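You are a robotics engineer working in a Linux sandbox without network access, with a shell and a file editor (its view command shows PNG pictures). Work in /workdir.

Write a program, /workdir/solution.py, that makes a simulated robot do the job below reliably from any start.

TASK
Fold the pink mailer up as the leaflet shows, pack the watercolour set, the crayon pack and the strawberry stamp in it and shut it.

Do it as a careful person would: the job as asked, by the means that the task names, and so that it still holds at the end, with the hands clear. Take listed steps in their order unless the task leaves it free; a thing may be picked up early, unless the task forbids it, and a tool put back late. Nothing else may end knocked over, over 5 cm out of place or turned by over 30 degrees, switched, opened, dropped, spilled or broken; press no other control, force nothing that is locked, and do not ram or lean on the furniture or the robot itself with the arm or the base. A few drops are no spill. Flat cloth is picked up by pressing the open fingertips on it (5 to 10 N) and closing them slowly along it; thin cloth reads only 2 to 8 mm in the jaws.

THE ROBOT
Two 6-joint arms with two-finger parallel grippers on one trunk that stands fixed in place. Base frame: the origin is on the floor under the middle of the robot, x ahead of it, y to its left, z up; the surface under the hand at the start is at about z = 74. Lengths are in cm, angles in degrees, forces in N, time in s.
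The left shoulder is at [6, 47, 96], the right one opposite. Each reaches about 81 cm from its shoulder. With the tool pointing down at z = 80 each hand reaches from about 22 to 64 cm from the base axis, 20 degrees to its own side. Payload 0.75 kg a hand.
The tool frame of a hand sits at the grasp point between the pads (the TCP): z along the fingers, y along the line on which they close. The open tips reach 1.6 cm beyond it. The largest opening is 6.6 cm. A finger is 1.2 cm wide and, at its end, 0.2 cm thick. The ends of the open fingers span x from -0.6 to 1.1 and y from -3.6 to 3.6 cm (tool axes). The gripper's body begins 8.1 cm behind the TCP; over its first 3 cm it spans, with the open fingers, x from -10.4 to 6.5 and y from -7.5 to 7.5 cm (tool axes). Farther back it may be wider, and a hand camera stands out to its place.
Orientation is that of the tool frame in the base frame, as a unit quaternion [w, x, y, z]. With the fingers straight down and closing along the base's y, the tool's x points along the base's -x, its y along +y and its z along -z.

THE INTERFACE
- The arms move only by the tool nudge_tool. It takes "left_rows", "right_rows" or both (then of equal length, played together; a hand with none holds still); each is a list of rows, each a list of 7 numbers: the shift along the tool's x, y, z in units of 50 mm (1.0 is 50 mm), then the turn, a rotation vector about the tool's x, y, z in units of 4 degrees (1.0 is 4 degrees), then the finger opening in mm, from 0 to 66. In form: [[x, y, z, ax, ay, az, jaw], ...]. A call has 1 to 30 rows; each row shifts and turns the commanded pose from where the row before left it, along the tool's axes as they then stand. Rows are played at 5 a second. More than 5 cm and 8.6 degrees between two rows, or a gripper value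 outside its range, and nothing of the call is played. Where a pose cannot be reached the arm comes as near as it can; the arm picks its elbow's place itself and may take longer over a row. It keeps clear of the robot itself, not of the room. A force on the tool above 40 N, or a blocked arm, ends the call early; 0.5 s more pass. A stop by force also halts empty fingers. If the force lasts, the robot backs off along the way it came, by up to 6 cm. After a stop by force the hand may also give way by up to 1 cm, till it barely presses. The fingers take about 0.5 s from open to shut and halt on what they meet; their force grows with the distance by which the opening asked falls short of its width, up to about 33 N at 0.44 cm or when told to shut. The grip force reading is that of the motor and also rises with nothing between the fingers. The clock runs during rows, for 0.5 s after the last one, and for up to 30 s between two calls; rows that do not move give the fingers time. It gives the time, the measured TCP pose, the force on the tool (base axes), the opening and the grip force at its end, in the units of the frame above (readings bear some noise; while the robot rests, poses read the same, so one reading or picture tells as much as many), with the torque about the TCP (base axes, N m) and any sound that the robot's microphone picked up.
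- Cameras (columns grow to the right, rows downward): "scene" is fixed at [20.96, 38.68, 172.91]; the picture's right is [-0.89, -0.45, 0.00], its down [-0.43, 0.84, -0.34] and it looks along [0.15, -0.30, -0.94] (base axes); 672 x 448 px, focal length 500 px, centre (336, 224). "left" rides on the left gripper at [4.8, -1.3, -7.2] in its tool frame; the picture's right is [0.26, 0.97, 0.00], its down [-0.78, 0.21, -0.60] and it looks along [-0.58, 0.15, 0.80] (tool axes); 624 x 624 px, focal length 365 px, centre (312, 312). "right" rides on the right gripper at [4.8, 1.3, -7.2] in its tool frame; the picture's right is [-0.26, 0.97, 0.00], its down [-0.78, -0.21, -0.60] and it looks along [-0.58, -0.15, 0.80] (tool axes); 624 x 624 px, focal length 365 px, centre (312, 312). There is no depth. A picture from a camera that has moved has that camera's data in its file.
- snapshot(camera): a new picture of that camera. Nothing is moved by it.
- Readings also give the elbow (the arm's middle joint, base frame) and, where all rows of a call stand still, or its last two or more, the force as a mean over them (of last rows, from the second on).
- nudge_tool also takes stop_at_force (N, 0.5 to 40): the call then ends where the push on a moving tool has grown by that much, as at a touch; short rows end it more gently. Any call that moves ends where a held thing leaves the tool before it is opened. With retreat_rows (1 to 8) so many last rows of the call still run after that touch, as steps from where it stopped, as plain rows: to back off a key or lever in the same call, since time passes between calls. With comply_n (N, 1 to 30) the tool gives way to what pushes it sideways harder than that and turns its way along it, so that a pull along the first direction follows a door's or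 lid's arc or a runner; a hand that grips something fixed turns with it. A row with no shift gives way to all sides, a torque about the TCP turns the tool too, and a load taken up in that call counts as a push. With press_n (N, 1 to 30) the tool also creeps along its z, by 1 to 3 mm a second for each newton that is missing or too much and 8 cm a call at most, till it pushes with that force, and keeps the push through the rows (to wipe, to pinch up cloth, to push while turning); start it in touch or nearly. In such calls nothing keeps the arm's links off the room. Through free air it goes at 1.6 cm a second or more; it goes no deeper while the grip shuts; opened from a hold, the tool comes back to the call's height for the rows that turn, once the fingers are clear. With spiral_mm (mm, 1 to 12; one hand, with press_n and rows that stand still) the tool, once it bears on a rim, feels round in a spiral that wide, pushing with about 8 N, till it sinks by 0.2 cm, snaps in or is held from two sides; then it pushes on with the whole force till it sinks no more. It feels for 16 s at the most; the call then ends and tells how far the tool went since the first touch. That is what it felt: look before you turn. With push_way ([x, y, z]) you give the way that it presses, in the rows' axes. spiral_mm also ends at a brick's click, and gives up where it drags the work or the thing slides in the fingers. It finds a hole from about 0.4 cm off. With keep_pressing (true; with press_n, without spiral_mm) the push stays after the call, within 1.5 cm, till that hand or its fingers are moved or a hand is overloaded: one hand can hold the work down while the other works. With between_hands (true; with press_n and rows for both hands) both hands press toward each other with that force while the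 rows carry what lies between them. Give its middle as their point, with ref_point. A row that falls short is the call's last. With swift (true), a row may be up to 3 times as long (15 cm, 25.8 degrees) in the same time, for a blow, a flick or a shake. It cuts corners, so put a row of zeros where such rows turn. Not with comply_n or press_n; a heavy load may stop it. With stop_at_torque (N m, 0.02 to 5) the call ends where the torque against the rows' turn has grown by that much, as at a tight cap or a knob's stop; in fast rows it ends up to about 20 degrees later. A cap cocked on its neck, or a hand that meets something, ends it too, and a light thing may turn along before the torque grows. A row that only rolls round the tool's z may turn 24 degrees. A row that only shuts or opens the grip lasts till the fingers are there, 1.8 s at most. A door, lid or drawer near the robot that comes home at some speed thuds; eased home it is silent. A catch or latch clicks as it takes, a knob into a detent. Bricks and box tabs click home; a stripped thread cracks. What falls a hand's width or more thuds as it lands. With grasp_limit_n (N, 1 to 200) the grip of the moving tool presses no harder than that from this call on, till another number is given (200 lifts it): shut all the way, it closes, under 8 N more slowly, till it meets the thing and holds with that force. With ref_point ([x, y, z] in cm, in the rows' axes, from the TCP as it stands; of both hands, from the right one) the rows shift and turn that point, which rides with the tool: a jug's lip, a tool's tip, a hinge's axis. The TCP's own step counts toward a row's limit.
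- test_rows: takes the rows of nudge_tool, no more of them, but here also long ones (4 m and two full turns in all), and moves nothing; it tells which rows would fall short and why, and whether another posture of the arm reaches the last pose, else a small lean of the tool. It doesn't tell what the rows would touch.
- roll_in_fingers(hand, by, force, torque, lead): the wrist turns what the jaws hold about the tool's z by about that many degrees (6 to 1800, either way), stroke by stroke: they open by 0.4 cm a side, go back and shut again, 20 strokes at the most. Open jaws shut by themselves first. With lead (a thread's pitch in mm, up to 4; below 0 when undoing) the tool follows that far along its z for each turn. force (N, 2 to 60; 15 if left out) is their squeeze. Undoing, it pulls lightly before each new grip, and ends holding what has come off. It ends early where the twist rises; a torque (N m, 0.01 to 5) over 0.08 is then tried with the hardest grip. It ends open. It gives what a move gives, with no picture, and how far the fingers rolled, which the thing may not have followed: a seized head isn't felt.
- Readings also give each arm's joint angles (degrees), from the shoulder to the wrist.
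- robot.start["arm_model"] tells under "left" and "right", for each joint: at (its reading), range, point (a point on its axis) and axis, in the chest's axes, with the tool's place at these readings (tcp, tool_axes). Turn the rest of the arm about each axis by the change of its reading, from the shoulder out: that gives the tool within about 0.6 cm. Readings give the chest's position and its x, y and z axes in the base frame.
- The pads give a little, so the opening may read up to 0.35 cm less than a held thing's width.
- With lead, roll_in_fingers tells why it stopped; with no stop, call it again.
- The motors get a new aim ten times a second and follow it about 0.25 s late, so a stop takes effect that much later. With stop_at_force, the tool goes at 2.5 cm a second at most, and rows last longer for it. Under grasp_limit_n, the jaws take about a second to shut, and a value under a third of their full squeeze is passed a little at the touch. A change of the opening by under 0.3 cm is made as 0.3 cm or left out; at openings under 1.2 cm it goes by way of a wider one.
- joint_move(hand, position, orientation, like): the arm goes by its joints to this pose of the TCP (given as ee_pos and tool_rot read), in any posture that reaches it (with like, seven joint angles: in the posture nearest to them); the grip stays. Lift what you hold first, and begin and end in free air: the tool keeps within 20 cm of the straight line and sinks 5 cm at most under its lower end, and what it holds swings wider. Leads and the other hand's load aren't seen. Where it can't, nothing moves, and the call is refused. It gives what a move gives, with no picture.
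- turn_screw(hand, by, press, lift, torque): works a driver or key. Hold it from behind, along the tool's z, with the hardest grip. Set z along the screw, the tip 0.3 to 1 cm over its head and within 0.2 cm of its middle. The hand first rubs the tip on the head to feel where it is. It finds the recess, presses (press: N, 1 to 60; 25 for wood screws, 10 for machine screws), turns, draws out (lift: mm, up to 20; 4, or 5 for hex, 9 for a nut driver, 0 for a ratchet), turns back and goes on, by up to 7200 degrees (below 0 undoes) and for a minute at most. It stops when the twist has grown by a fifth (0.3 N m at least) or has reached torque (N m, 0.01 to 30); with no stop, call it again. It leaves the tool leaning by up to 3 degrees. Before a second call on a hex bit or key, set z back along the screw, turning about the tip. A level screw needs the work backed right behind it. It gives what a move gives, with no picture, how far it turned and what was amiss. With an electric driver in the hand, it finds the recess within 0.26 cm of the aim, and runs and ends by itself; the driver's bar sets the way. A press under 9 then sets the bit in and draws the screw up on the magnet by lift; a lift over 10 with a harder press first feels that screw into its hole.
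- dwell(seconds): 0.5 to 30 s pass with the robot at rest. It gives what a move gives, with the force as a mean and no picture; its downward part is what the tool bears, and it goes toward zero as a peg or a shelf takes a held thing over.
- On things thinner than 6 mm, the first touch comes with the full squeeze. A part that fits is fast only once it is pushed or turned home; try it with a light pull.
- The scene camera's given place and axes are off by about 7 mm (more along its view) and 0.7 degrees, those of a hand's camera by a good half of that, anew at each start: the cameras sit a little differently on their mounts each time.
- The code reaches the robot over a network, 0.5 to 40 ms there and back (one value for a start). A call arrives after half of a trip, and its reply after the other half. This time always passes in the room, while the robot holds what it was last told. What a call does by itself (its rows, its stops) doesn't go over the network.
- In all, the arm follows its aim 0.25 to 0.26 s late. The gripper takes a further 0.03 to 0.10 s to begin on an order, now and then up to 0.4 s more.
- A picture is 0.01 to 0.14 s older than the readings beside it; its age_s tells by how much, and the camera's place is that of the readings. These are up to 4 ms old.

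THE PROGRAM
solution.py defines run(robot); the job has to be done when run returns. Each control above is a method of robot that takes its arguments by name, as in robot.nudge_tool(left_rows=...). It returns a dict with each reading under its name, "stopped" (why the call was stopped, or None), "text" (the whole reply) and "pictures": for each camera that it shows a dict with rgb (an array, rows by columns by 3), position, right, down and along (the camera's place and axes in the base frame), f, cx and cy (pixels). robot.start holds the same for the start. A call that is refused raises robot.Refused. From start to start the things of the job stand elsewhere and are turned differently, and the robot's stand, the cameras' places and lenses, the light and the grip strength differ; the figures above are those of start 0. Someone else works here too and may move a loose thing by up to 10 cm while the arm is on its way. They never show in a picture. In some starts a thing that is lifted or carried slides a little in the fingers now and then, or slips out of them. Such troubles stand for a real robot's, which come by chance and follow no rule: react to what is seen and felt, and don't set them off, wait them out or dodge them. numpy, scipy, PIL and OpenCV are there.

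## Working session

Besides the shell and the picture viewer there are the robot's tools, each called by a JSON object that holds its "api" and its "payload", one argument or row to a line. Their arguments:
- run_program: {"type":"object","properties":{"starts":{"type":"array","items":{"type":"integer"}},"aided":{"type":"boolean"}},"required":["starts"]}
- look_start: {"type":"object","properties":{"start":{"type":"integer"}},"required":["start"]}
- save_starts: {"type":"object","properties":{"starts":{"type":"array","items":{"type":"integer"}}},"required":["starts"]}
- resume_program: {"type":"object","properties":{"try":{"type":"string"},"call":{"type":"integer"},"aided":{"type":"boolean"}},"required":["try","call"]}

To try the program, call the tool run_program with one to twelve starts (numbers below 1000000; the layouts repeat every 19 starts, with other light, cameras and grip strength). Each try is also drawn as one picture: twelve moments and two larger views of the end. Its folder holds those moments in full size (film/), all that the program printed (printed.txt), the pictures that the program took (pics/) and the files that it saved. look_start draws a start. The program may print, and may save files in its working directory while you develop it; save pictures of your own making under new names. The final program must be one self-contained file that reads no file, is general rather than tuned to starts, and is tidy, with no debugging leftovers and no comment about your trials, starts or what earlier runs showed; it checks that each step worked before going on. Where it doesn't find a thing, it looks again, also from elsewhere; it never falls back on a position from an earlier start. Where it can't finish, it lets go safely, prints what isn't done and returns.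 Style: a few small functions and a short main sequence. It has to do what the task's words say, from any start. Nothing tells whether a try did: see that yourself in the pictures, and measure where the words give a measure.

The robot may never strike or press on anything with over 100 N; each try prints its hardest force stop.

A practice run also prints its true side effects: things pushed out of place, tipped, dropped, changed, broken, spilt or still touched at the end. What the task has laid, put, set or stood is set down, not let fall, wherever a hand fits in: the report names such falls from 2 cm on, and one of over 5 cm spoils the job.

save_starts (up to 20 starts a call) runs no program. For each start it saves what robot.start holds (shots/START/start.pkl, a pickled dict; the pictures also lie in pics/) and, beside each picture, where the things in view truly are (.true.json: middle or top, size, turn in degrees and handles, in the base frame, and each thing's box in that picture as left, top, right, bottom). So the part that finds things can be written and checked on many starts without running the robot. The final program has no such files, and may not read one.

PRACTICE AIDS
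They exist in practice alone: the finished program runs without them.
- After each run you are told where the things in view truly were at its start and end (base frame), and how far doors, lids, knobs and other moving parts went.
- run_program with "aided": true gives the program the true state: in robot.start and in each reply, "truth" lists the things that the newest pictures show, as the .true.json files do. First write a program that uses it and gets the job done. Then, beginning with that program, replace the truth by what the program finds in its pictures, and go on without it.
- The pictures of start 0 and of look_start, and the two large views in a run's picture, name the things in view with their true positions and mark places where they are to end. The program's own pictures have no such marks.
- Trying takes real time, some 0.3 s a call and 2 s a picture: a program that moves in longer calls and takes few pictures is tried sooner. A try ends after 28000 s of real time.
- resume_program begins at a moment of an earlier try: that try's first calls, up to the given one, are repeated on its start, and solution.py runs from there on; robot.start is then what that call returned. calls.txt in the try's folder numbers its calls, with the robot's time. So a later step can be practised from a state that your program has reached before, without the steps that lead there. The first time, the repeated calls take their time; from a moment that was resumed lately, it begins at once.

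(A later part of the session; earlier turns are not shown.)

```bash
cd /workdir && cat src/f_pack.py src/g_shut.py; cat dev/devlib.py dev/e32.py
```

```text
# ---------------------------------------------------------------- packing

BOARD = TABLE + 0.9
HANDY = vec(42, -26, 0)  # where the right hand works with the most room
BESIDE = vec(36, -24, TABLE + 9)  # on the way from the board to the mailer


class Hue(NamedTuple):
    middle: float
    spread: float
    strength: float  # the least saturation at the middle
    glow: float = 40  # the least brightness


class Thing(NamedTuple):
    name: str
    size: tuple  # length, width, height
    hue: Hue
    patch: tuple  # size of what shows that hue
    spot: tuple  # u, v and the heading of its length in the mailer
    aside: float = 0  # lowered this far to the left of its spot, it nudges its neighbour to the wall


RED, YELLOW, GREEN, BLUE = Hue(2, 35, 0.55, 105), Hue(58, 26, 0.3), Hue(125, 90, 0.45), Hue(219, 35, 0.55)
THINGS = (Thing("watercolour set", (11, 5, 1.6), BLUE, (11, 5, 1.6), (0, -4.1, 0)),
          Thing("crayon pack", (9.2, 5.4, 1.7), YELLOW, (9.2, 5.4, 1.7), (0, -0.2, 0), 3),
          Thing("strawberry stamp", (4.5, 4.5, 1.8), RED, (2.6, 2.6, 0), (-1.9, 6.2, -90)))


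def hue_plan(view, hue, middle, reach, scale):
    """Seen from above at the height of `middle`: 1 on what has this hue, 0 on other print, glare and the robot, else below 0."""
    h, s, v = cv2.split(cv2.cvtColor(view.plan(view.rgb, middle[2], middle, reach, scale).astype(np.float32), cv2.COLOR_RGB2HSV))
    own = (s * (1 - np.abs(wrap(h - hue.middle)) / hue.spread) > hue.strength) & (v > hue.glow)
    own = cv2.morphologyEx(own.astype(np.uint8), cv2.MORPH_CLOSE, np.ones((int(0.8 * scale) * 2 + 1,) * 2))
    return np.where(own, 1, np.where((s > 0.7) | (s < 0.12) | (v < 55), 0, -0.5)).astype(np.float32)


def locate(views, thing, guess, reach, headings=range(0, 180, 3), scale=8):
    """Seek a thing round a guess at its top's middle. Gives that point, its heading and how well it matches."""
    rim = 7
    plans = [hue_plan(view, thing.hue, guess, reach + rim, scale) for view in views]
    box = np.array([(a, b, c) for a in (-0.5, 0.5) for b in (-0.5, 0.5) for c in (0, -1)]) * thing.patch
    best = guess, 0, 0
    for heading in headings:
        match, area = 0, 0
        for view, plan in zip(views, plans):
            rays = guess + box @ rot(Z, heading).T - view.place
            corners = view.place + rays * (guess[2] - view.place[2]) / rays[:, 2:] - guess + rim
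            shape = np.zeros((2 * rim * scale + 1,) * 2, np.float32)
            cv2.fillConvexPoly(shape, cv2.convexHull(np.round(corners[:, 1::-1] * scale * 8).astype(np.int32)), 1, shift=3)
            halo = cv2.dilate(shape, np.ones((scale + 1,) * 2)) - shape
            match, area = match + cv2.matchTemplate(plan, shape - 0.5 * halo, cv2.TM_CCORR), area + shape.sum()
        _, score, _, (column, row) = cv2.minMaxLoc(match)
        if score / area > best[2]:
            best = guess + vec(row / scale - reach, column / scale - reach, 0), heading, score / area
    return best


def inside(mailer, point):
    origin, turn = mailer.frame()
    return np.all(np.abs(turn.T @ (point - origin))[:2] < (HALF_DEPTH, HALF_WIDTH))


def find(rig, arm, mailer, thing):
    """Where a thing lies outside the mailer, roughly: the scene camera looks first, then the hand's from several places."""
    for place in (None, (34, -24), (34, -40), (48, -32), (46, -22)):
        if place:
            rig.approach({arm: [Pose(vec(*place, 104), axes(leaning(0, 25), Y), OPEN)] * 2})
        top, heading, match = locate([View(rig, place and arm)], thing, vec(42, -15, BOARD + thing.size[2]), 40,
                                     range(0, 180, 10), 3)
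        print("find", thing.name, top.round(1), heading, round(match, 2))  #DEV
        if match > 0.28 and not inside(mailer, top):
            return top, heading
    raise Trouble(f"the {thing.name} isn't in view")


def inspect(rig, arm, thing, guess, turned):
    """From close by: the middle of the thing's top and its heading."""
    views = []
    for height, aside in ((14, -1), (7, 2), (11, 5)):
        rig.approach({arm: [holding(guess + (height - thing.size[2]) * Z + aside * level(turned), turned, OPEN)] * 2})
        views.append(View(rig, arm))
        top, heading, match = locate(views[-2:], thing, guess, 4) if len(views) > 1 else (guess, 0, 0)
        if match: print("inspect", top.round(2), heading, round(match, 2))  #DEV
        if match > 0.65:
            break
    if match < 0.4:
        raise Trouble(f"the {thing.name} isn't where it seemed to be")
    if thing.hue == RED:  # the berry is printed off the middle and askew; its leaves tell how
        berry, leaves = (np.argwhere(hue_plan(views[-1], hue, top, 2.5, 10) > 0.5) / 10 - 2.5 for hue in (RED, GREEN))
        if min(len(berry), len(leaves)) > 30:
            way = leaves.mean(0) - berry.mean(0)
            top, heading = top + vec(*berry.mean(0) + 0.28 * way, 0), np.degrees(np.arctan2(way[1], way[0])) - 109
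    beside = top + np.outer((-1, 1), level(heading + 90)) * (thing.size[1] / 2 + 0.9) - thing.size[2] * Z
    red, _, blue = (sample(views[-1].rgb[..., i], views[-1].project(beside)) for i in range(3))
    return vec(*top[:2], (TABLE if np.all(blue > red) else BOARD) + thing.size[2]), heading


def holding(foot, heading, jaw):
    """The upright pose that holds a thing whose underside has its middle at `foot`."""
    return Pose(foot + 1.85 * Z - 0.7 * level(heading), axes(-Z, level(heading - 90)), jaw)


def grasp_heading(arm, thing, top, heading):
    """The best way round for the hand to take a thing, clear of the robot and the mailer; None if there is none."""
    options = []
    for turned in heading + np.arange(0, 360, 90 if thing.size[0] == thing.size[1] else 180):
        pose = holding(top - thing.size[2] * Z, turned, OPEN)
        if arm.at_ease(pose):
            options.append(((HAND_OUTLINE @ pose.tool[1]).max(), turned))
    return min(options)[1] if options else None


def drag_closer(rig, arm, thing, top, heading):
    """Reach over a thing and draw it, with both fingertips behind it, to where the hand can take it."""
    way = unit((HANDY - top) * (1, 0.3, 0))
    distance = next((d for d in range(15) if grasp_heading(arm, thing, top + way * d, heading) is not None), 15)
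    x, y, _ = top - way * (max(np.abs(way @ rot(Z, heading)) @ thing.size / 2, 3) + 2.3)
    short = max(CHEST + 2.2 - x, 0)  # where the robot's front leaves no room behind it, the tips bear on its top
    point = x + short, y, BOARD - TABLE + np.interp(short, (0, 1.2), (0.7, thing.size[2] - 0.45))
    start = Mailer(0, 0, 0).touch(point, -cos(34) * Z - sin(34) * way, Y - way[1] * way, 26)
    end = start.shifted(way * (distance + 3.5))
    rig.approach({arm: [start.backed(12), start.backed(3)]})
    rig.move({arm: [start, end, end.shifted(2 * Z - way), end.backed(12)]}, 0.5)
    park(rig, arm)


def pick(rig, arm, mailer, thing):
    """Find a thing, take it and lift it. Gives a picture of it in the jaws, or None if it had to be drawn closer first."""
    top, heading = find(rig, arm, mailer, thing)
    turned = grasp_heading(arm, thing, top, heading)
    if turned is not None:
        top, heading = inspect(rig, arm, thing, top, turned)
        turned = grasp_heading(arm, thing, top, heading)
    if turned is None:
        return drag_closer(rig, arm, thing, top, heading)
    grip = holding(top - thing.size[2] * Z, turned, OPEN)
    rig.approach({arm: [grip.shifted(7 * Z), grip.shifted(2.5 * Z)]})
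    rig.move({arm: [grip]}, 0.5)
    where(rig, rig.m, "around", arm)  #DEV
    rig.move({arm: [grip._replace(jaw=SHUT)] * 3})
    print("width", arm.width)  #DEV
    if abs(arm.width - thing.size[1]) > 0.5:
        raise Trouble(f"the fingers missed the {thing.name}")
    taken = View(rig, arm)
    rig.move({arm: [grip._replace(jaw=SHUT).shifted(8 * Z)]})
    return taken


def slippage(before, after, thing):
    """How far the print of a held thing has shifted along the tool's x between two pictures."""
    def colours(view, shift):
        p, tool = forward(view.arm.side, view.read + view.arm.offset)
        x, y = np.mgrid[-2:2:0.1, -1.8:1.8:0.1].reshape(2, -1)
        pixels = view.project(p + np.c_[x + 0.7 + shift, y, np.full_like(x, 1.85 - thing.size[2])] @ tool.T)
        rgb = np.array([sample(view.rgb[..., i], pixels) for i in range(3)])
        return (rgb - rgb.min(0)) / (np.ptp(rgb, axis=0) + 30)

    return min(np.arange(-2, 2.1, 0.1), key=lambda shift: np.abs(colours(after, shift) - colours(before, 0)).mean())


def put(rig, arm, mailer, thing, taken):
    """Set the thing in the jaws down on its spot in the mailer."""
    origin, turn = mailer.frame()
    u, v, heading = thing.spot + vec(0, 0, mailer.state["yaw"])
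    slid = 0

    def at(height, jaw=SHUT, aside=0, nearer=0):
        return holding(origin + turn @ vec(u - nearer, v + aside, height) - slid * level(heading), heading, jaw)

    rig.approach({arm: [holding(BESIDE, thing.spot[2], SHUT), at(9, nearer=2), at(8.5, SHUT, thing.aside, 1)]})
    slid = slippage(taken, View(rig, arm), thing)
    print("in hand", round(slid, 2), arm.width)  #DEV
    if arm.width < thing.size[1] - 0.5:
        raise Trouble(f"the {thing.name} has slipped out")
    rig.move({arm: [at(8, SHUT, thing.aside), at(0.7, SHUT, thing.aside), at(0.7), at(CARD - 0.15)]}, 0.5)
    where(rig, mailer, "down", arm)  #DEV
    height, jaw = arm.pose()[0][2] - at(0).p[2], min(10 * arm.width + 9, OPEN)
    rig.move({arm: [at(height), *[at(height, jaw)] * 3, at(8, jaw), at(9, OPEN, nearer=2)]})


def packed(rig, arm, mailer, thing):
    """Look into the mailer from above: does the thing lie in it?"""
    origin, turn = mailer.frame()
    above = Pose(origin + turn @ vec(-2.5, 0, 14), turn @ axes(leaning(0, 15), -Y), OPEN)
    rig.approach({arm: [above] * 2})
    top, _, match = locate([View(rig, arm)], thing, origin + (CARD + thing.size[2]) * Z, 10, range(0, 180, 6), 5)
    print("packed", (turn.T @ (top - origin)).round(1), round(match, 2)); items(rig, mailer)  #DEV
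    rig.move({arm: [above.shifted(vec(-2, -14, 2))]}, 2)
    return match > 0.35 and inside(mailer, top)


def pack(rig, mailer, thing):
    """Move a thing into the mailer, again if need be, till the hand's camera shows it there."""
    arm, carried, done = rig.right, False, False
    for _ in range(8):
        with attempt(rig):
            bring(rig, mailer, FOR_PACKING)
            let_go(rig, *rig.arms)
            taken = pick(rig, arm, mailer, thing)
            if taken:
                carried = True
                put(rig, arm, mailer, thing, taken)
        with attempt(rig):
            done = carried and packed(rig, arm, mailer, thing)
            park(rig, arm)
        look(rig, mailer)
        if done:
            return
    raise Trouble(f"the {thing.name} can't be packed")


# ---------------------------------------------------------------- shutting

def crease_tuck(rig, arm, mailer, angle=112):
    """Pinch the tuck flap from the side and roll it over."""
    def grip(turned, jaw=SHUT):
        return mailer.but({"tuck": turned}).pinch("tuck", (29.1, 8.3 * arm.side), level(-100 * arm.side), Z * arm.side, jaw)

    start, rest = mailer.state["tuck"], 0.52 * angle
    bear_down(rig, rig.other(arm), mailer)
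    rig.approach({arm: [grip(start, 50).backed(12), grip(start, 50).backed(5)]})
    rig.move({arm: [grip(start, 50), *[grip(start)] * 3]})
    rig.move({arm: [grip(turned) for turned in np.linspace(start, angle, 9)]})
    rig.wait(2)
    rig.move({arm: [grip(turned) for turned in np.linspace(angle, rest, 4)] + [grip(rest, 40), grip(rest, 40).backed(10)]})
    mailer.state["tuck"] = rest


def fold_wing(rig, arm, mailer, angle=168):
    """Push a wing round with the front finger till the jaws squeeze it against the lid."""
    s = arm.side

    def push(turned, off=0.15):
        turn, shift = mailer.but({**dict.fromkeys(PLACE, 0), ("wing", s): turned}).placements()["wing", s]
        point = shift + turn @ vec(18.8, 14 * s, -off * (turned < 140)) - TABLE * Z
        return mailer.touch(point, leaning(-90 * s, 78), -X * s, np.interp(turned, (110, 180), (OPEN, 5)), s)

    start = np.clip(mailer.state["wing", s] - 10, 0, 70)
    bear_down(rig, rig.other(arm), mailer)
    rig.approach({arm: [push(start, 2).backed(12), push(start, 2).backed(4)]})
    rig.move({arm: [push(start, 2)] + [push(turned) for turned in np.linspace(start, angle, 14)]}, 0.7)
    rig.wait(4)
    rig.move({arm: [push(turned) for turned in np.linspace(angle, 80, 7)] + [push(80).backed(10)]})
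    mailer.state["wing", s] = 92


def close_lid(rig, arm, mailer):
    """Squeeze the corner of lid and tuck flap from the side, lead the flap in behind the front wall and press the lid home."""
    s, inward = arm.side, -arm.side * mailer.frame()[1][:, 1]

    def corner(lid, tuck, off=0.0, load=0.0):
        placed = mailer.but({"lid": lid, "tuck": tuck}).placements()
        on_flap, apex, on_lid = (placed[name][1] + placed[name][0] @ vec(u, 7.3 * s, 0)
                                 for name, u in (("tuck", 29.5), ("lid", 26.15), ("lid", 22.8)))
        into = unit(on_flap + on_lid - 2 * apex)
        tool = axes(cos(23) * inward + sin(23) * into, (on_flap - on_lid) * s)
        return Pose((on_flap + on_lid) / 2 - off * into - tool @ vec(-0.35, 0, 1.6), tool,
                    min(10 * np.linalg.norm(on_flap - on_lid), OPEN), -load * Z)

    def on_top(height, load=0):
        return mailer.touch((-2.5, 7.3 * s, height), leaning(-90 * s, 58), -X * s, OPEN, -s, (0, 0, -load))

    lid, tuck = mailer.state["lid"], mailer.state["tuck"]
    let_go(rig, rig.other(arm))
    rig.approach({arm: [corner(lid, tuck, 2).backed(8), corner(lid, tuck, 1.5)]})
    rig.move({arm: [corner(lid, tuck), corner(lid, 80, 0, 1.5), corner(lid + 3, 100, 0, 3), corner(lid + 8, 118, 0, 3)]}, 0.4)
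    truth(rig, "wrapped", None); where(rig, mailer, rig.reply.get("right_finger_force"), arm)  #DEV
    rig.move({arm: [corner(angle, 118, 0, 2.5) for angle in np.linspace(lid + 8, 50, 6)]}, 0.6)
    truth(rig, "over", None); where(rig, mailer, rig.reply.get("right_finger_force"), arm)  #DEV
    rig.move({arm: [corner(angle, 118, 0, 2.5) for angle in (60, 72)]}, 0.5)
    truth(rig, "in", None); where(rig, mailer, "", arm)  #DEV
    rig.move({arm: [on_top(9.2, 1.5)]}, 0.4)
    truth(rig, "taken", None); where(rig, mailer, "", arm)  #DEV
    rig.move({arm: [on_top(7.1, 2), on_top(7, 7)]}, 0.4)
    rig.wait(8)
    truth(rig, "pressed", None); where(rig, mailer, "", arm)  #DEV
    rig.move({arm: [on_top(7.3), on_top(10), on_top(16).backed(8)]})
    mailer.state.update(lid=90, tuck=90)

import pickle, os, sys, time
np.set_printoptions(precision=2, suppress=True, linewidth=200)
class Counted:
    def __init__(self, robot, n=0):
        self._r, self.n, self.start, self.Refused = robot, n, robot.start, robot.Refused
    def __getattr__(self, name):
        f = getattr(self._r, name)
        def g(**k):
            self.n += 1
            return f(**k)
        return g
def checkpoint(tag, rig, mailer, **extra):
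    d = dict(arms=[dict(a.__dict__) for a in rig.arms], rig={k: v for k, v in rig.__dict__.items() if k not in ('robot', 'left', 'right', 'arms', 'views', 'reply', 'm')}, mailer=dict(mailer.__dict__), n=rig.robot.n, extra=extra)
    pickle.dump(d, open(f'ck_{tag}.pkl', 'wb')); print('CHECKPOINT', tag, 'call', rig.robot.n)
def restore(robot, path):
    d = pickle.load(open(path, 'rb'))
    rig = Rig.__new__(Rig); rig.clicks = 0; rig.__dict__.update(d['rig']); rig.robot = Counted(robot, d['n']) if robot else None
    rig.arms = []
    for a in d['arms']:
        arm = Arm.__new__(Arm); arm.push = np.zeros(3); arm.vigour = 1.0; arm.__dict__.update(a); rig.arms.append(arm)
    rig.left, rig.right = rig.arms
    m = Mailer(0, 0, 0); m.__dict__.update(d['mailer']); m.state = {('tabs', 1): 0, ('tabs', -1): 0, **m.state}
    return rig, m
def overlay(view, mailer, name=None):
    im = view.rgb.copy()
    for o in mailer.outlines():
        o = in_front(o, view)
        if len(o) > 2: cv2.polylines(im, [np.round(np.clip(view.project(o), -3e3, 3e3) * 8).astype(np.int32)], True, (0, 255, 0), 1, cv2.LINE_AA, 3)
    if name: cv2.imwrite(name, im[..., ::-1])
    return im
def dump_views(name, views, mailer):
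    pickle.dump(([dict({k: v for k, v in v.__dict__.items() if k not in ('rig', 'arm')}, armname=v.arm.name if v.arm else None) for v in views], dict(mailer.state)), open(name, 'wb'))
def load_views(name, rig):
    ds, st = pickle.load(open(name, 'rb')); out = []
    for d in ds:
        v = View.__new__(View); v.__dict__.update(d); v.rig = rig; v.arm = getattr(rig, d['armname']) if d['armname'] else None; out.append(v)
    m = Mailer(0, 0, 0); m.state.update(st)
    return out, m
def short(n):
    w = n.replace('pink mailer', '').split()
    return ''.join(x[0] for x in w).upper() if len(w) > 1 else (w[0] if w else 'box')
KEYS = {'front ear': 'front ear', 'back ear': 'back ear', 'lid wing': 'wing', 'outer wall': 'outer', 'wall top': 'top', 'inner wall': 'inner'}
def true_state(T, yaw0):
    st = {}; axis = {}; piv = {}; cen = {}
    for t in T:
        if t['name'] == 'pink mailer': st.update(x=t['centre'][0], y=t['centre'][1], yaw=wrap(t['yaw'] + 90), tilt=t['tilt'])
        if 'now' in t and t['name'].startswith('pink'):
            w = t['name'].replace('pink mailer ', '').split(); s = {'left': 1, 'right': -1}.get(w[0])
            key = (KEYS[' '.join(w[1:])], s) if s else {'front wall': 'front', 'back wall': 'back', 'lid': 'lid'}.get(' '.join(w), 'tuck')
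            st[key] = t['now']; axis[key] = np.array(t['axis']) * (s or 1); piv[key] = np.array(t['pivot']); cen[key] = np.array(t['centre'])
    Tm = rot(Z, st.get('yaw', yaw0))
    def elev(name):
        for s in (1, -1):
            if (name, s) in axis: a = Tm.T @ axis[name, s]; return np.degrees(np.arctan2(a[2], a[0]))
    if 'back' not in st and elev('back ear') is not None: st['back'] = elev('back ear')
    if 'front' not in st and elev('front ear') is not None: st['front'] = -elev('front ear')
    if 'lid' not in st and 'back' in st and elev('wing') is not None: st['lid'] = wrap(elev('wing') - st['back'])
    for s in (1, -1):
        for k in ('top', 'inner'):
            if (k, s) in piv and ('outer', s) not in st and k == 'top' and 'x' in st:
                a = Tm.T @ (piv[k, s] - (st['x'], st['y'], 74.15)); st['outer', s] = np.degrees(np.arctan2(a[2], a[1] * s - 10.83))
    return st
def show(st):
    n = lambda k: k if isinstance(k, str) else 'LR'[k[1] < 0] + ''.join(w[0] for w in k[0].split())
    return ' '.join(f"{n(k)}={v:.{1 if k in ('x', 'y') else 0}f}" for k, v in st.items() if abs(v) > 2.5 or k in ('x', 'y', 'yaw'))
def truth(rig, tag='', *arms):
    T = []
    if globals().get('QUIET'): return
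    for a in arms or (None,): v = View(rig, a); T += rig.truth or []
    st = true_state(T, rig.m.state['yaw']); rig.true = st
    print(f'[{tag}] #{rig.robot.n}', show({k: st[k] for k in ['x', 'y', 'yaw', 'tilt', *PANELS] if k in st and (k in rig.m.loose or k not in PANELS or abs(st[k] - 90) > 6)}))
    return v
def where(rig, mailer, tag='', *arms):
    o, T = mailer.frame()
    print(f'  ({tag})', *[f"{a.name[0]} miss {(T.T @ (a.pose()[0] - a.goal()[0])).round(1)} {np.linalg.norm(to_rotvec(a.pose()[1].T @ a.goal()[1])):.0f}deg F {a.force.round()} w {a.width}" for a in arms or rig.arms])
def tipat(arm, m, finger=0):
    o, T = m.frame(); p, R = arm.pose()
    return T.T @ (p + R @ vec(0.25, finger * arm.width / 2, 1.6) - o)
def relook(rig, m, tag='', arms=(None,), extra={}):
    v = truth(rig, tag, *arms[::-1])
    m.state.update({k: x for k, x in rig.true.items() if k != 'tilt'})
    e = fit_mailer([v], m, {'x': 1, 'y': 1, 'yaw': 3, **extra}, (12, 8, 4))
    print('    fit', len(e), np.median(np.abs(e)).round(2), np.round([m.state[k] for k in ('x', 'y', 'yaw', *extra)], 2))
    return v
STATES = {}
def _state(rig):
    import copy
    return copy.deepcopy(dict(arms=[dict(a.__dict__) for a in rig.arms], rig={k: v for k, v in rig.__dict__.items() if k not in ('robot', 'left', 'right', 'arms', 'views', 'reply', 'm', 'truth')}, mailer=dict(rig.m.__dict__), n=rig.robot.n))
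def _save(rig):
    if getattr(rig, 'm', None) is not None and hasattr(rig.robot, 'n'):
        STATES[rig.robot.n] = _state(rig); pickle.dump(STATES, open('states.pkl', 'wb'))
_play = Rig.play
def _play2(self, tracks, **o):
    _save(self); r = _play(self, tracks, **o); _save(self); return r
Rig.play = _play2
def at(robot, name, n):
    """state of try `name` after call n"""
    S = pickle.load(open(f'/workdir/runs/{name}/states.pkl', 'rb'))
    k = max(k for k in S if k <= n); d = S[k]; d['n'] = n; print('resumed from state', k, 'at call', n)
    pickle.dump(d, open('/tmp/_ck.pkl', 'wb'))
    rig, m = restore(robot, '/tmp/_ck.pkl'); STATES.update({j: s for j, s in S.items() if j < k})
    return rig, m
_restore = restore
def restore(robot, path):
    rig, m = _restore(robot, path); rig.m = m; return rig, m

_update = Rig.update
def _update2(self, reply):
    _update(self, reply)
    for l in reply['text'].split('\n'):
        if any(w in l for w in ('sound', 'click', 'heard', 'thud', 'microphone')): print('  SOUND', self.robot.n if hasattr(self.robot, 'n') else '', l[:150])
Rig.update = _update2
def record(rig, m, views, creases):
    rig_prior[:] = [dict(m.state), creases, time.process_time()]
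rig_prior = []
def report(rig, m, views, errors, creases):
    st = true_state([t for v in views for t in v.truth or []], m.state['yaw']); rig.true = st; rig.truth = [t for v in views for t in v.truth or []]
    n = lambda k: k if isinstance(k, str) else 'LR'[k[1] < 0] + ''.join(w[0] for w in k[0].split())
    keys = [k for k in ('x', 'y', 'yaw', *PANELS) if k in PLACE or k in m.loose and (abs(m.state[k]) > 6 or abs(st.get(k, 0)) > 6 or k in rig_prior[1]) or k not in m.loose and abs(st.get(k, m.state[k]) - m.state[k]) > 6]
    def one(k):
        d = 1 if k in ('x', 'y') else 0
        off = k in st and abs(st[k] - m.state[k]) > (0.45 if d else 1.5 if k == 'yaw' else 5)
        return f"{n(k)}={m.state[k]:.{d}f}" + (f"(!{st[k]:.{d}f})" if off else '')
    print(f"[look] #{rig.robot.n} t={rig.reply['time_s']:.0f}", *map(one, keys), f"e={np.mean(np.abs(errors) < 2):.2f}", *(['TILT', st['tilt']] if st.get('tilt', 0) > 2 else []))
    with open('looks.pkl', 'ab') as f:
        pickle.dump(([dict({k: v for k, v in v.__dict__.items() if k not in ('rig', 'arm', 'truth', 'rgb')}, png=cv2.imencode('.png', v.rgb)[1], armname=v.arm.name if v.arm else None) for v in views], rig_prior[0], rig_prior[1], st, rig.robot.n), f)
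    _save(rig)
def failed(rig, e):
    import traceback; print('   at', [f'{f.name}:{f.lineno}' for f in traceback.extract_tb(e.__traceback__)][1:-1], rig.robot.n)
    if 'DRY' in globals(): raise e
    truth(rig, 'trouble')
def items(rig, m):
    o, T = m.frame()
    for t in {t['name']: t for t in rig.truth or []}.values():
        if t['name'] in [x.name for x in THINGS]: print('   ', t['name'], (T.T @ (t['centre'] - o)).round(1), wrap(t['yaw'] - m.state['yaw'], 180).round(), t['tilt'])
def steps(rig, m, first=0, last=99):
    todo = [(fold, x) for x in FOLDING] + [(pack, (x,)) for x in THINGS] + [(fold, x) for x in SHUTTING]
    for i, (f, args) in list(enumerate(todo))[first:last]:
        print('==', i, args[0].name if f is pack else args[2].__name__, 'from call', rig.robot.n); _save(rig)
        try: f(rig, m, *args)
        except Exception as e:
            if 'DRY' in globals(): raise
            import traceback; print('FAILED', repr(e), [f'{f.name}:{f.lineno}' for f in traceback.extract_tb(e.__traceback__)], rig.robot.n); return truth(rig, 'failed')
    let_go(rig, *rig.arms); print('END')

_print = print
def print(*a, **k):
    if 'file' in k or 'DRY' in globals(): return _print(*a, **k)
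    with open('log.txt', 'a') as f: _print(*a, **k, file=f)
def at_any(robot, *options):
    def off(o):
        S = pickle.load(open(f'/workdir/runs/{o[0]}/states.pkl', 'rb')); d = S[max(k for k in S if k <= o[1])]
        return sum(np.abs(np.delete(robot.start[a['name'] + '_joint angles'], 2) - a['read']).sum() for a in d['arms'])
    o = min(options, key=off); print('AT', o, round(off(o), 1))
    return (*at(robot, *o[:2]), *o[2:])
def run(robot):
    if 'DRY' in globals():
        rig, m = restore(robot, '/workdir/runs/017_start5/ck_ready.pkl')
        park(rig, *rig.arms); NOTES.clear()
    else:
        rig = Rig(Counted(robot)); m = rig.m = get_ready(rig)
    steps(rig, m)
_T = {'w': (52.5, -29.1, -86), 'c': (43.7, -30, -81), 's': (59, -28.2, -79)}
_seat = seat_tabs
class _V:
    def __init__(s, *a): pass
def _find(rig, arm, m, th): x, y, h = _T[th.name[0]]; return vec(x, y, 76.5), h
DRY_STUBS = dict(View=_V, find=_find, inspect=lambda rig, arm, th, top, t: _find(None, None, None, th), locate=lambda v, th, g, *a: (g, 0, 1), slippage=lambda *a: 0, items=lambda *a: None, seat_tabs=lambda rig, *a: (_seat(rig, *a), setattr(rig, 'clicks', rig.clicks + 2)))
DRY_LOOK = {('wing', 1): [22, 48], 'back': [44, 79], 'front': [17, 85]}
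```

{"api": "run_program", "payload": {
  "starts": [33,21,23,32,24,22,35,27,19,26,28,29],
  "aided": true
}}

```text
start 33: the program ran to its end; ended at 1249 s after 465 calls; force stops 0; side effects: none; picture: runs/090_start33/film.png
truly, at the start (base frame, cm): pink mailer middle [29.1, 3.0, 74.1], turned -109.0 degrees; watercolour set middle [39.3, -29.3, 75.7], turned -90.0 degrees; pink mailer inside top [29.5, 2.9, 74.3], turned -109.0 degrees; crayon pack middle [30.5, -29.6, 75.7], turned -85.0 degrees; strawberry stamp middle [48.1, -29.0, 75.8], turned -83.0 degrees; prize board middle [39.3, -29.3, 74.4], turned -88.0 degrees; pink mailer back wall middle [38.6, -0.3, 74.1], turned to -0.0 degrees (shut 90.0, open 0.0); pink mailer front wall middle [19.7, 6.3, 74.1], turned to 0.0 degrees (shut 90.0, open 0.0); pink mailer right outer wall middle [24.4, -10.5, 74.1], turned to 0.0 degrees (shut 90.0, open 0.0); pink mailer left outer wall middle [33.8, 16.4, 74.1], turned to 0.0 degrees (shut 90.0, open 0.0); pink mailer right back ear middle [34.0, -13.0, 74.1], turned to 0.0 degrees (shut 90.0, open 0.0); pink mailer right wall top middle [23.2, -14.0, 74.1], turned to 0.0 degrees (shut 90.0, open 0.0); pink mailer left back ear middle [43.0, 12.4, 74.1], turned to 0.0 degrees (shut 90.0, open 0.0); pink mailer left front ear middle [24.2, 19.0, 74.1], turned to -0.0 degrees (shut 90.0, open 0.0); pink mailer left wall top middle [35.1, 20.0, 74.1], turned to 0.0 degrees (shut 90.0, open 0.0); pink mailer right lid wing middle [44.0, -15.2, 74.1], turned to 0.0 degrees (shut 90.0, open 0.0)
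truly, at the end (base frame, cm): pink mailer middle [39.1, -0.1, 74.1], turned -86.0 degrees; prize board middle [39.3, -29.3, 74.4], turned -88.0 degrees; pink mailer right wall top middle [39.9, -10.6, 80.9], turned to 93.0 degrees (shut 90.0, open 0.0); pink mailer left wall top middle [38.2, 10.4, 80.9], turned to 94.2 degrees (shut 90.0, open 0.0); pink mailer right outer wall middle [39.9, -10.9, 77.6], turned to 89.6 degrees (shut 90.0, open 0.0); pink mailer left outer wall middle [38.2, 10.7, 77.6], turned to 89.6 degrees (shut 90.0, open 0.0); pink mailer right lid wing middle [39.4, -9.3, 79.3], turned to 101.3 degrees (shut 90.0, open 0.0); pink mailer left lid wing middle [38.0, 9.3, 79.2], turned to 95.4 degrees (shut 90.0, open 0.0); pink mailer right inner wall middle [39.8, -10.2, 77.6], turned to 86.4 degrees (shut 90.0, open 0.0)
truly, parts that move: pink mailer back wall turns from 90 (shut) to 0 (open) degrees: -0 at the start, -0.1 to 91.1 on the way, 91 at the end; pink mailer front wall turns from 90 (shut) to 0 (open) degrees: 0 at the start, 0 to 149.8 on the way, 89.4 at the end; pink mailer right outer wall turns from 90 (shut) to 0 (open) degrees: 0 at the start, -1.4 to 90.4 on the way, 89.6 at the end; pink mailer left outer wall turns from 90 (shut) to 0 (open) degrees: 0 at the start, 0 to 90.4 on the way, 89.6 at the end; pink mailer right back ear turns from 90 (shut) to 0 (open) degrees: 0 at the start, -2 to 142 on the way, 89.7 at the end; pink mailer right wall top turns from 90 (shut) to 0 (open) degrees: 0 at the start, -1 to 94.9 on the way, 93 at the end; pink mailer left back ear turns from 90 (shut) to 0 (open) degrees: 0 at the start, -2 to 143.7 on the way, 89.6 at the end; pink mailer left front ear turns from 90 (shut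) to 0 (open) degrees: -0 at the start, -39.1 to 145 on the way, 89.6 at the end

start 21: the program ran to its end; ended at 1219 s after 460 calls; force stops 0; side effects: none; picture: runs/090_start21/film.png
truly, at the start (base frame, cm): pink mailer middle [32.1, 14.5, 74.1], turned -81.0 degrees; watercolour set middle [49.9, -26.8, 75.7], turned -75.0 degrees; pink mailer inside top [32.5, 14.5, 74.3], turned -81.0 degrees; crayon pack middle [41.5, -29.5, 75.7], turned -70.0 degrees; strawberry stamp middle [58.3, -24.2, 75.8], turned -68.0 degrees; pink mailer back wall middle [42.1, 16.0, 74.1], turned to -0.0 degrees (shut 90.0, open 0.0); pink mailer right back ear middle [44.0, 2.6, 74.1], turned to 0.0 degrees (shut 90.0, open 0.0); pink mailer right outer wall middle [34.3, 0.4, 74.1], turned to 0.0 degrees (shut 90.0, open 0.0); pink mailer lid middle [51.9, 17.5, 74.1], turned to 0.0 degrees (shut 90.0, open 0.0); pink mailer right lid wing middle [53.8, 5.4, 74.1], turned to 0.0 degrees (shut 90.0, open 0.0); pink mailer right wall top middle [34.8, -3.3, 74.1], turned to 0.0 degrees (shut 90.0, open 0.0); pink mailer left back ear middle [39.9, 29.3, 74.1], turned to 0.0 degrees (shut 90.0, open 0.0); pink mailer front wall middle [22.2, 13.0, 74.1], turned to 0.0 degrees (shut 90.0, open 0.0); pink mailer right inner wall middle [35.4, -6.9, 74.1], turned to 0.0 degrees (shut 90.0, open 0.0); pink mailer left outer wall middle [30.0, 28.6, 74.1], turned to 0.0 degrees (shut 90.0, open 0.0); pink mailer right front ear middle [24.4, -0.4, 74.1], turned to -0.0 degrees (shut 90.0, open 0.0)
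truly, at the end (base frame, cm): pink mailer middle [38.1, -0.3, 74.1], turned -87.0 degrees; prize board middle [49.9, -26.8, 74.4], turned -73.0 degrees; pink mailer right wall top middle [38.7, -10.8, 80.9], turned to 93.6 degrees (shut 90.0, open 0.0); pink mailer left wall top middle [37.5, 10.2, 80.9], turned to 94.3 degrees (shut 90.0, open 0.0); pink mailer right outer wall middle [38.7, -11.1, 77.6], turned to 89.6 degrees (shut 90.0, open 0.0); pink mailer right lid wing middle [38.4, -9.7, 79.0], turned to 97.5 degrees (shut 90.0, open 0.0); pink mailer right inner wall middle [38.7, -10.4, 77.6], turned to 85.8 degrees (shut 90.0, open 0.0); pink mailer left outer wall middle [37.5, 10.5, 77.6], turned to 89.6 degrees (shut 90.0, open 0.0); pink mailer left lid wing middle [37.3, 9.2, 79.0], turned to 93.1 degrees (shut 90.0, open 0.0); pink mailer left inner wall middle [37.6, 9.8, 77.5], turned to 85.0 degrees (shut 90.0, open 0.0)
truly, parts that move: pink mailer back wall turns from 90 (shut) to 0 (open) degrees: -0 at the start, -0 to 91.1 on the way, 91.1 at the end; pink mailer right back ear turns from 90 (shut) to 0 (open) degrees: 0 at the start, -5.5 to 141.1 on the way, 89.6 at the end; pink mailer right outer wall turns from 90 (shut) to 0 (open) degrees: 0 at the start, -1 to 90.4 on the way, 89.6 at the end; pink mailer lid turns from 90 (shut) to 0 (open) degrees: 0 at the start, -0.5 to 83.9 on the way, 83.8 at the end; pink mailer right lid wing turns from 90 (shut) to 0 (open) degrees: 0 at the start, 0 to 164.7 on the way, 97.5 at the end; pink mailer right wall top turns from 90 (shut) to 0 (open) degrees: 0 at the start, -0.8 to 98.7 on the way, 93.6 at the end; pink mailer left back ear turns from 90 (shut) to 0 (open) degrees: 0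 at the start, -5.5 to 141.4 on the way, 89.6 at the end; pink mailer front wall turns from 90 (shut) to 0 (open) degrees: 0 at the start, 0 to 151.7 on the way, 89.5 at the end

start 23: the program ran to its end; ended at 1002 s after 440 calls; force stops 0; side effects: none; picture: runs/090_start23/film.png
truly, at the start (base frame, cm): pink mailer middle [29.6, 2.8, 74.2], turned -62.0 degrees; watercolour set middle [38.8, -34.3, 75.7], turned -1.0 degrees; pink mailer inside top [29.9, 3.0, 74.3], turned -62.0 degrees; crayon pack middle [39.0, -43.1, 75.8], turned 4.0 degrees; strawberry stamp middle [38.6, -25.5, 75.8], turned 6.0 degrees; prize board middle [38.8, -34.3, 74.5], turned 1.0 degrees; pink mailer right inner wall middle [39.9, -16.2, 74.2], turned to -0.0 degrees (shut 90.0, open 0.0); pink mailer front wall middle [20.7, -2.0, 74.1], turned to 0.0 degrees (shut 90.0, open 0.0); pink mailer right wall top middle [38.1, -13.0, 74.2], turned to -0.0 degrees (shut 90.0, open 0.0); pink mailer right front ear middle [27.3, -13.8, 74.1], turned to -0.0 degrees (shut 90.0, open 0.0); pink mailer back wall middle [38.4, 7.6, 74.2], turned to -0.0 degrees (shut 90.0, open 0.0); pink mailer right outer wall middle [36.4, -9.7, 74.2], turned to 0.0 degrees (shut 90.0, open 0.0); pink mailer left outer wall middle [22.8, 15.3, 74.2], turned to -0.0 degrees (shut 90.0, open 0.0); pink mailer right back ear middle [44.7, -4.3, 74.2], turned to -0.0 degrees (shut 90.0, open 0.0); pink mailer left back ear middle [31.9, 19.4, 74.2], turned to 0.0 degrees (shut 90.0, open 0.0); pink mailer left wall top middle [21.0, 18.6, 74.2], turned to -0.0 degrees (shut 90.0, open 0.0)
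truly, at the end (base frame, cm): pink mailer middle [32.2, 0.1, 74.1], turned -65.0 degrees; watercolour set middle [38.5, -34.3, 75.7], turned 0.0 degrees; pink mailer inside top [32.6, 0.3, 74.3], turned -65.0 degrees; crayon pack middle [38.9, -43.1, 75.7], turned 5.0 degrees; strawberry stamp middle [38.1, -25.5, 75.8], turned 7.0 degrees; prize board middle [38.5, -34.3, 74.4], turned 2.0 degrees; pink mailer left lid wing middle [32.6, 13.8, 87.5], turned to -1.7 degrees (shut 90.0, open 0.0); pink mailer right lid wing middle [43.0, -8.4, 87.5], turned to 0.1 degrees (shut 90.0, open 0.0); pink mailer right wall top middle [36.7, -9.4, 80.9], turned to 93.3 degrees (shut 90.0, open 0.0); pink mailer tuck flap middle [37.0, 2.3, 96.9], turned to 0.0 degrees (shut 90.0, open 0.0); pink mailer left back ear middle [31.1, 11.2, 77.5], turned to 89.6 degrees (shut 90.0, open 0.0); pink mailer right outer wall middle [36.9, -9.7, 77.6], turned to 89.6 degrees (shut 90.0, open 0.0); pink mailer left wall top middle [27.7, 9.6, 80.9], turned to 93.7 degrees (shut 90.0, open 0.0); pink mailer right inner wall middle [36.6, -9.1, 77.6], turned to 86.1 degrees (shut 90.0, open 0.0); pink mailer lid middle [37.8, 2.7, 87.4], turned to 5.9 degrees (shut 90.0, open 0.0); pink mailer left outer wall middle [27.6, 9.9, 77.6], turned to 89.6 degrees (shut 90.0, open 0.0)
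truly, parts that move: pink mailer right inner wall turns from 90 (shut) to 0 (open) degrees: -0 at the start, -0 to 110.1 on the way, 86.1 at the end; pink mailer front wall turns from 90 (shut) to 0 (open) degrees: 0 at the start, 0 to 150.4 on the way, 89.4 at the end; pink mailer right wall top turns from 90 (shut) to 0 (open) degrees: -0 at the start, -0.9 to 94.9 on the way, 93.3 at the end; pink mailer right front ear turns from 90 (shut) to 0 (open) degrees: -0 at the start, -41.7 to 139.2 on the way, 89.6 at the end; pink mailer back wall turns from 90 (shut) to 0 (open) degrees: -0 at the start, -0 to 90.5 on the way, 89.4 at the end; pink mailer right outer wall turns from 90 (shut) to 0 (open) degrees: 0 at the start, -2.1 to 90.2 on the way, 89.6 at the end; pink mailer left outer wall turns from 90 (shut) to 0 (open) degrees: -0 at the start, -0.1 to 90.4 on the way, 89.6 at the end; pink mailer right back ear turns from 90 (shut) to 0 (open) degrees: -0 at the start, -5.2 to 142 on the way, 89.6 at the end

start 32: the program ran to its end; ended at 1230 s after 456 calls; force stops 0; side effects: none; picture: runs/090_start32/film.png
truly, at the start (base frame, cm): pink mailer middle [28.5, 3.6, 74.1], turned -68.0 degrees; watercolour set middle [32.0, -33.8, 75.7], turned -101.0 degrees; pink mailer inside top [28.8, 3.8, 74.3], turned -68.0 degrees; crayon pack middle [23.3, -32.4, 75.7], turned -96.0 degrees; strawberry stamp middle [40.7, -35.2, 75.8], turned -94.0 degrees; pink mailer front wall middle [19.2, -0.2, 74.1], turned to 0.0 degrees (shut 90.0, open 0.0); pink mailer right outer wall middle [33.9, -9.5, 74.1], turned to 0.0 degrees (shut 90.0, open 0.0); pink mailer right front ear middle [24.4, -12.6, 74.1], turned to -0.0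 degrees (shut 90.0, open 0.0); pink mailer back wall middle [37.8, 7.5, 74.1], turned to -0.0 degrees (shut 90.0, open 0.0); pink mailer right wall top middle [35.3, -13.0, 74.1], turned to 0.0 degrees (shut 90.0, open 0.0); pink mailer right back ear middle [42.8, -5.1, 74.1], turned to 0.0 degrees (shut 90.0, open 0.0); prize board middle [32.0, -33.8, 74.4], turned -99.0 degrees; pink mailer right inner wall middle [36.7, -16.4, 74.1], turned to 0.0 degrees (shut 90.0, open 0.0); pink mailer left outer wall middle [23.1, 16.8, 74.1], turned to 0.0 degrees (shut 90.0, open 0.0); pink mailer left back ear middle [32.5, 19.9, 74.1], turned to 0.0 degrees (shut 90.0, open 0.0); pink mailer lid middle [46.9, 11.2, 74.1], turned to 0.0 degrees (shut 90.0, open 0.0)
truly, at the end (base frame, cm): prize board middle [32.0, -33.8, 74.4], turned -99.0 degrees; pink mailer right wall top middle [39.3, -10.5, 80.9], turned to 94.1 degrees (shut 90.0, open 0.0); pink mailer left wall top middle [37.8, 10.4, 80.9], turned to 94.7 degrees (shut 90.0, open 0.0); pink mailer right outer wall middle [39.4, -10.9, 77.6], turned to 89.6 degrees (shut 90.0, open 0.0); pink mailer right inner wall middle [39.3, -10.2, 77.6], turned to 85.3 degrees (shut 90.0, open 0.0); pink mailer right lid wing middle [39.3, -9.5, 78.2], turned to 95.0 degrees (shut 90.0, open 0.0); pink mailer left outer wall middle [37.7, 10.8, 77.6], turned to 89.6 degrees (shut 90.0, open 0.0); pink mailer left inner wall middle [37.8, 10.1, 77.5], turned to 84.6 degrees (shut 90.0, open 0.0); pink mailer left lid wing middle [37.9, 9.4, 78.2], turned to 93.9 degrees (shut 90.0, open 0.0)
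truly, parts that move: pink mailer front wall turns from 90 (shut) to 0 (open) degrees: 0 at the start, 0 to 152.2 on the way, 89.2 at the end; pink mailer right outer wall turns from 90 (shut) to 0 (open) degrees: 0 at the start, -3.1 to 90.3 on the way, 89.6 at the end; pink mailer right front ear turns from 90 (shut) to 0 (open) degrees: -0 at the start, -48.2 to 144.8 on the way, 89.6 at the end; pink mailer back wall turns from 90 (shut) to 0 (open) degrees: -0 at the start, -0.1 to 91.1 on the way, 91.1 at the end; pink mailer right wall top turns from 90 (shut) to 0 (open) degrees: 0 at the start, -0.6 to 98.1 on the way, 94.1 at the end; pink mailer right back ear turns from 90 (shut) to 0 (open) degrees: 0 at the start, -5.5 to 142 on the way, 89.6 at the end; pink mailer right inner wall turns from 90 (shut) to 0 (open) degrees: 0 at the start, 0 to 109.4 on the way, 85.3 at the end; pink mailer left outer wall turns from 90 (shut) to 0 (open) degrees: 0 at the start, -0.1 to 90.4 on the way, 89.6 at the end

start 24: the program ran to its end; ended at 1333 s after 515 calls; force stops 3, the hardest at 47 N; side effects: none; picture: runs/090_start24/film.png
truly, at the start (base frame, cm): pink mailer middle [31.0, 2.2, 74.1], turned -102.0 degrees; watercolour set middle [52.4, -29.1, 75.7], turned -86.0 degrees; pink mailer inside top [31.4, 2.1, 74.3], turned -102.0 degrees; crayon pack middle [43.7, -30.0, 75.7], turned -81.0 degrees; strawberry stamp middle [61.2, -28.2, 75.8], turned -79.0 degrees; pink mailer back wall middle [40.9, 0.1, 74.1], turned to -0.0 degrees (shut 90.0, open 0.0); pink mailer left back ear middle [43.6, 13.3, 74.1], turned to 0.0 degrees (shut 90.0, open 0.0); pink mailer left outer wall middle [34.1, 16.2, 74.1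], turned to 0.0 degrees (shut 90.0, open 0.0); pink mailer front wall middle [21.2, 4.4, 74.1], turned to 0.0 degrees (shut 90.0, open 0.0); pink mailer right back ear middle [37.9, -13.1, 74.1], turned to 0.0 degrees (shut 90.0, open 0.0); pink mailer right outer wall middle [28.0, -11.7, 74.1], turned to 0.0 degrees (shut 90.0, open 0.0); pink mailer lid middle [50.5, -2.0, 74.1], turned to 0.0 degrees (shut 90.0, open 0.0); pink mailer left wall top middle [34.9, 19.8, 74.1], turned to 0.0 degrees (shut 90.0, open 0.0); pink mailer right inner wall middle [26.4, -18.9, 74.1], turned to 0.0 degrees (shut 90.0, open 0.0); pink mailer right wall top middle [27.2, -15.3, 74.1], turned to 0.0 degrees (shut 90.0, open 0.0); pink mailer left front ear middle [24.2, 17.5, 74.1], turned to -0.0 degrees (shut 90.0, open 0.0)
truly, at the end (base frame, cm): pink mailer middle [48.0, 10.3, 74.1], turned -70.0 degrees; crayon pack middle [48.0, 9.3, 75.1], turned -159.0 degrees; strawberry stamp middle [44.0, 16.2, 75.2], turned 106.0 degrees; pink mailer left lid wing middle [44.3, 19.3, 82.8], turned to 89.1 degrees (shut 90.0, open 0.0); pink mailer left wall top middle [44.3, 20.1, 80.9], turned to 92.0 degrees (shut 90.0, open 0.0); prize board middle [52.4, -29.1, 74.4], turned -84.0 degrees; pink mailer left outer wall middle [44.2, 20.4, 77.6], turned to 89.6 degrees (shut 90.0, open 0.0); pink mailer left inner wall middle [44.4, 19.8, 77.6], turned to 87.4 degrees (shut 90.0, open 0.0); pink mailer lid middle [49.2, 10.7, 84.8], turned to 52.2 degrees (shut 90.0, open 0.0); pink mailer tuck flap middle [41.8, 8.0, 87.2], turned to 65.5 degrees (shut 90.0, open 0.0); pink mailer back wall middle [54.1, 12.6, 77.6], turned to 91.0 degrees (shut 90.0, open 0.0); pink mailer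 front wall middle [41.8, 8.0, 77.5], turned to 90.3 degrees (shut 90.0, open 0.0)
truly, parts that move: pink mailer back wall turns from 90 (shut) to 0 (open) degrees: -0 at the start, -0.1 to 91.1 on the way, 91 at the end; pink mailer left back ear turns from 90 (shut) to 0 (open) degrees: 0 at the start, -2.7 to 141.4 on the way, 89.6 at the end; pink mailer left outer wall turns from 90 (shut) to 0 (open) degrees: 0 at the start, 0 to 90.4 on the way, 89.6 at the end; pink mailer front wall turns from 90 (shut) to 0 (open) degrees: 0 at the start, 0 to 149.2 on the way, 90.3 at the end; pink mailer right back ear turns from 90 (shut) to 0 (open) degrees: 0 at the start, -2.7 to 142.8 on the way, 89.6 at the end; pink mailer right outer wall turns from 90 (shut) to 0 (open) degrees: 0 at the start, -0.8 to 90.4 on the way, 89.6 at the end; pink mailer lid turns from 90 (shut) to 0 (open) degrees: 0 at the start, -4.4 to 83.1 on the way, 52.2 at the end; pink mailer left wall top turns from 90 (shut) to 0 (open) degrees: 0 at the start, -2.5 to 99.1 on the way, 92 at the end

start 22: the program ran to its end; ended at 1206 s after 448 calls; force stops 0; side effects: none; picture: runs/090_start22/film.png
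truly, at the start (base frame, cm): pink mailer middle [30.0, 6.0, 74.1], turned -115.0 degrees; watercolour set middle [42.3, -35.2, 75.7], turned 47.0 degrees; pink mailer inside top [30.4, 5.8, 74.3], turned -115.0 degrees; crayon pack middle [48.9, -41.0, 75.7], turned 52.0 degrees; strawberry stamp middle [35.7, -29.4, 75.8], turned 54.0 degrees; pink mailer back wall middle [39.1, 1.8, 74.1], turned to -0.0 degrees (shut 90.0, open 0.0); pink mailer right back ear middle [33.3, -10.4, 74.1], turned to 0.0 degrees (shut 90.0, open 0.0); pink mailer right outer wall middle [24.0, -6.9, 74.1], turned to 0.0 degrees (shut 90.0, open 0.0); pink mailer lid middle [48.1, -2.4, 74.1], turned to 0.0 degrees (shut 90.0, open 0.0); pink mailer right lid wing middle [43.0, -13.6, 74.1], turned to 0.0 degrees (shut 90.0, open 0.0); pink mailer right wall top middle [22.4, -10.3, 74.1], turned to 0.0 degrees (shut 90.0, open 0.0); pink mailer left back ear middle [44.7, 14.1, 74.1], turned to 0.0 degrees (shut 90.0, open 0.0); pink mailer front wall middle [20.9, 10.2, 74.1], turned to 0.0 degrees (shut 90.0, open 0.0); pink mailer right inner wall middle [20.9, -13.7, 74.1], turned to 0.0 degrees (shut 90.0, open 0.0); pink mailer right front ear middle [15.3, -2.1, 74.1], turned to -0.0 degrees (shut 90.0, open 0.0); pink mailer left outer wall middle [36.0, 18.9, 74.1], turned to 0.0 degrees (shut 90.0, open 0.0)
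truly, at the end (base frame, cm): prize board middle [42.3, -35.2, 74.4], turned 49.0 degrees; pink mailer right wall top middle [40.4, -10.5, 80.9], turned to 93.5 degrees (shut 90.0, open 0.0); pink mailer left wall top middle [39.0, 10.5, 80.9], turned to 94.7 degrees (shut 90.0, open 0.0); pink mailer right outer wall middle [40.4, -10.9, 77.6], turned to 89.6 degrees (shut 90.0, open 0.0); pink mailer right lid wing middle [39.9, -9.4, 79.3], turned to 96.6 degrees (shut 90.0, open 0.0); pink mailer right inner wall middle [40.3, -10.1, 77.6], turned to 85.9 degrees (shut 90.0, open 0.0); pink mailer left lid wing middle [38.8, 9.5, 79.3], turned to 93.9 degrees (shut 90.0, open 0.0); pink mailer left outer wall middle [39.0, 10.8, 77.6], turned to 89.6 degrees (shut 90.0, open 0.0); pink mailer left inner wall middle [39.1, 10.1, 77.5], turned to 84.7 degrees (shut 90.0, open 0.0)
truly, parts that move: pink mailer back wall turns from 90 (shut) to 0 (open) degrees: -0 at the start, -0 to 91.1 on the way, 91 at the end; pink mailer right back ear turns from 90 (shut) to 0 (open) degrees: 0 at the start, -4.4 to 144 on the way, 89.6 at the end; pink mailer right outer wall turns from 90 (shut) to 0 (open) degrees: 0 at the start, -3.2 to 90.4 on the way, 89.6 at the end; pink mailer lid turns from 90 (shut) to 0 (open) degrees: 0 at the start, 0 to 82 on the way, 81.6 at the end; pink mailer right lid wing turns from 90 (shut) to 0 (open) degrees: 0 at the start, -1.1 to 165.3 on the way, 96.6 at the end; pink mailer right wall top turns from 90 (shut) to 0 (open) degrees: 0 at the start, -0.9 to 97.9 on the way, 93.5 at the end; pink mailer left back ear turns from 90 (shut) to 0 (open) degrees: 0 at the start, -4.4 to 142.9 on the way, 89.6 at the end; pink mailer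 front wall turns from 90 (shut) to 0 (open) degrees: 0 at the start, 0 to 150.6 on the way, 89.5 at the end

start 35: the program ran to its end; ended at 866 s after 326 calls; force stops 4, the hardest at 40 N; side effects: none; picture: runs/090_start35/film.png
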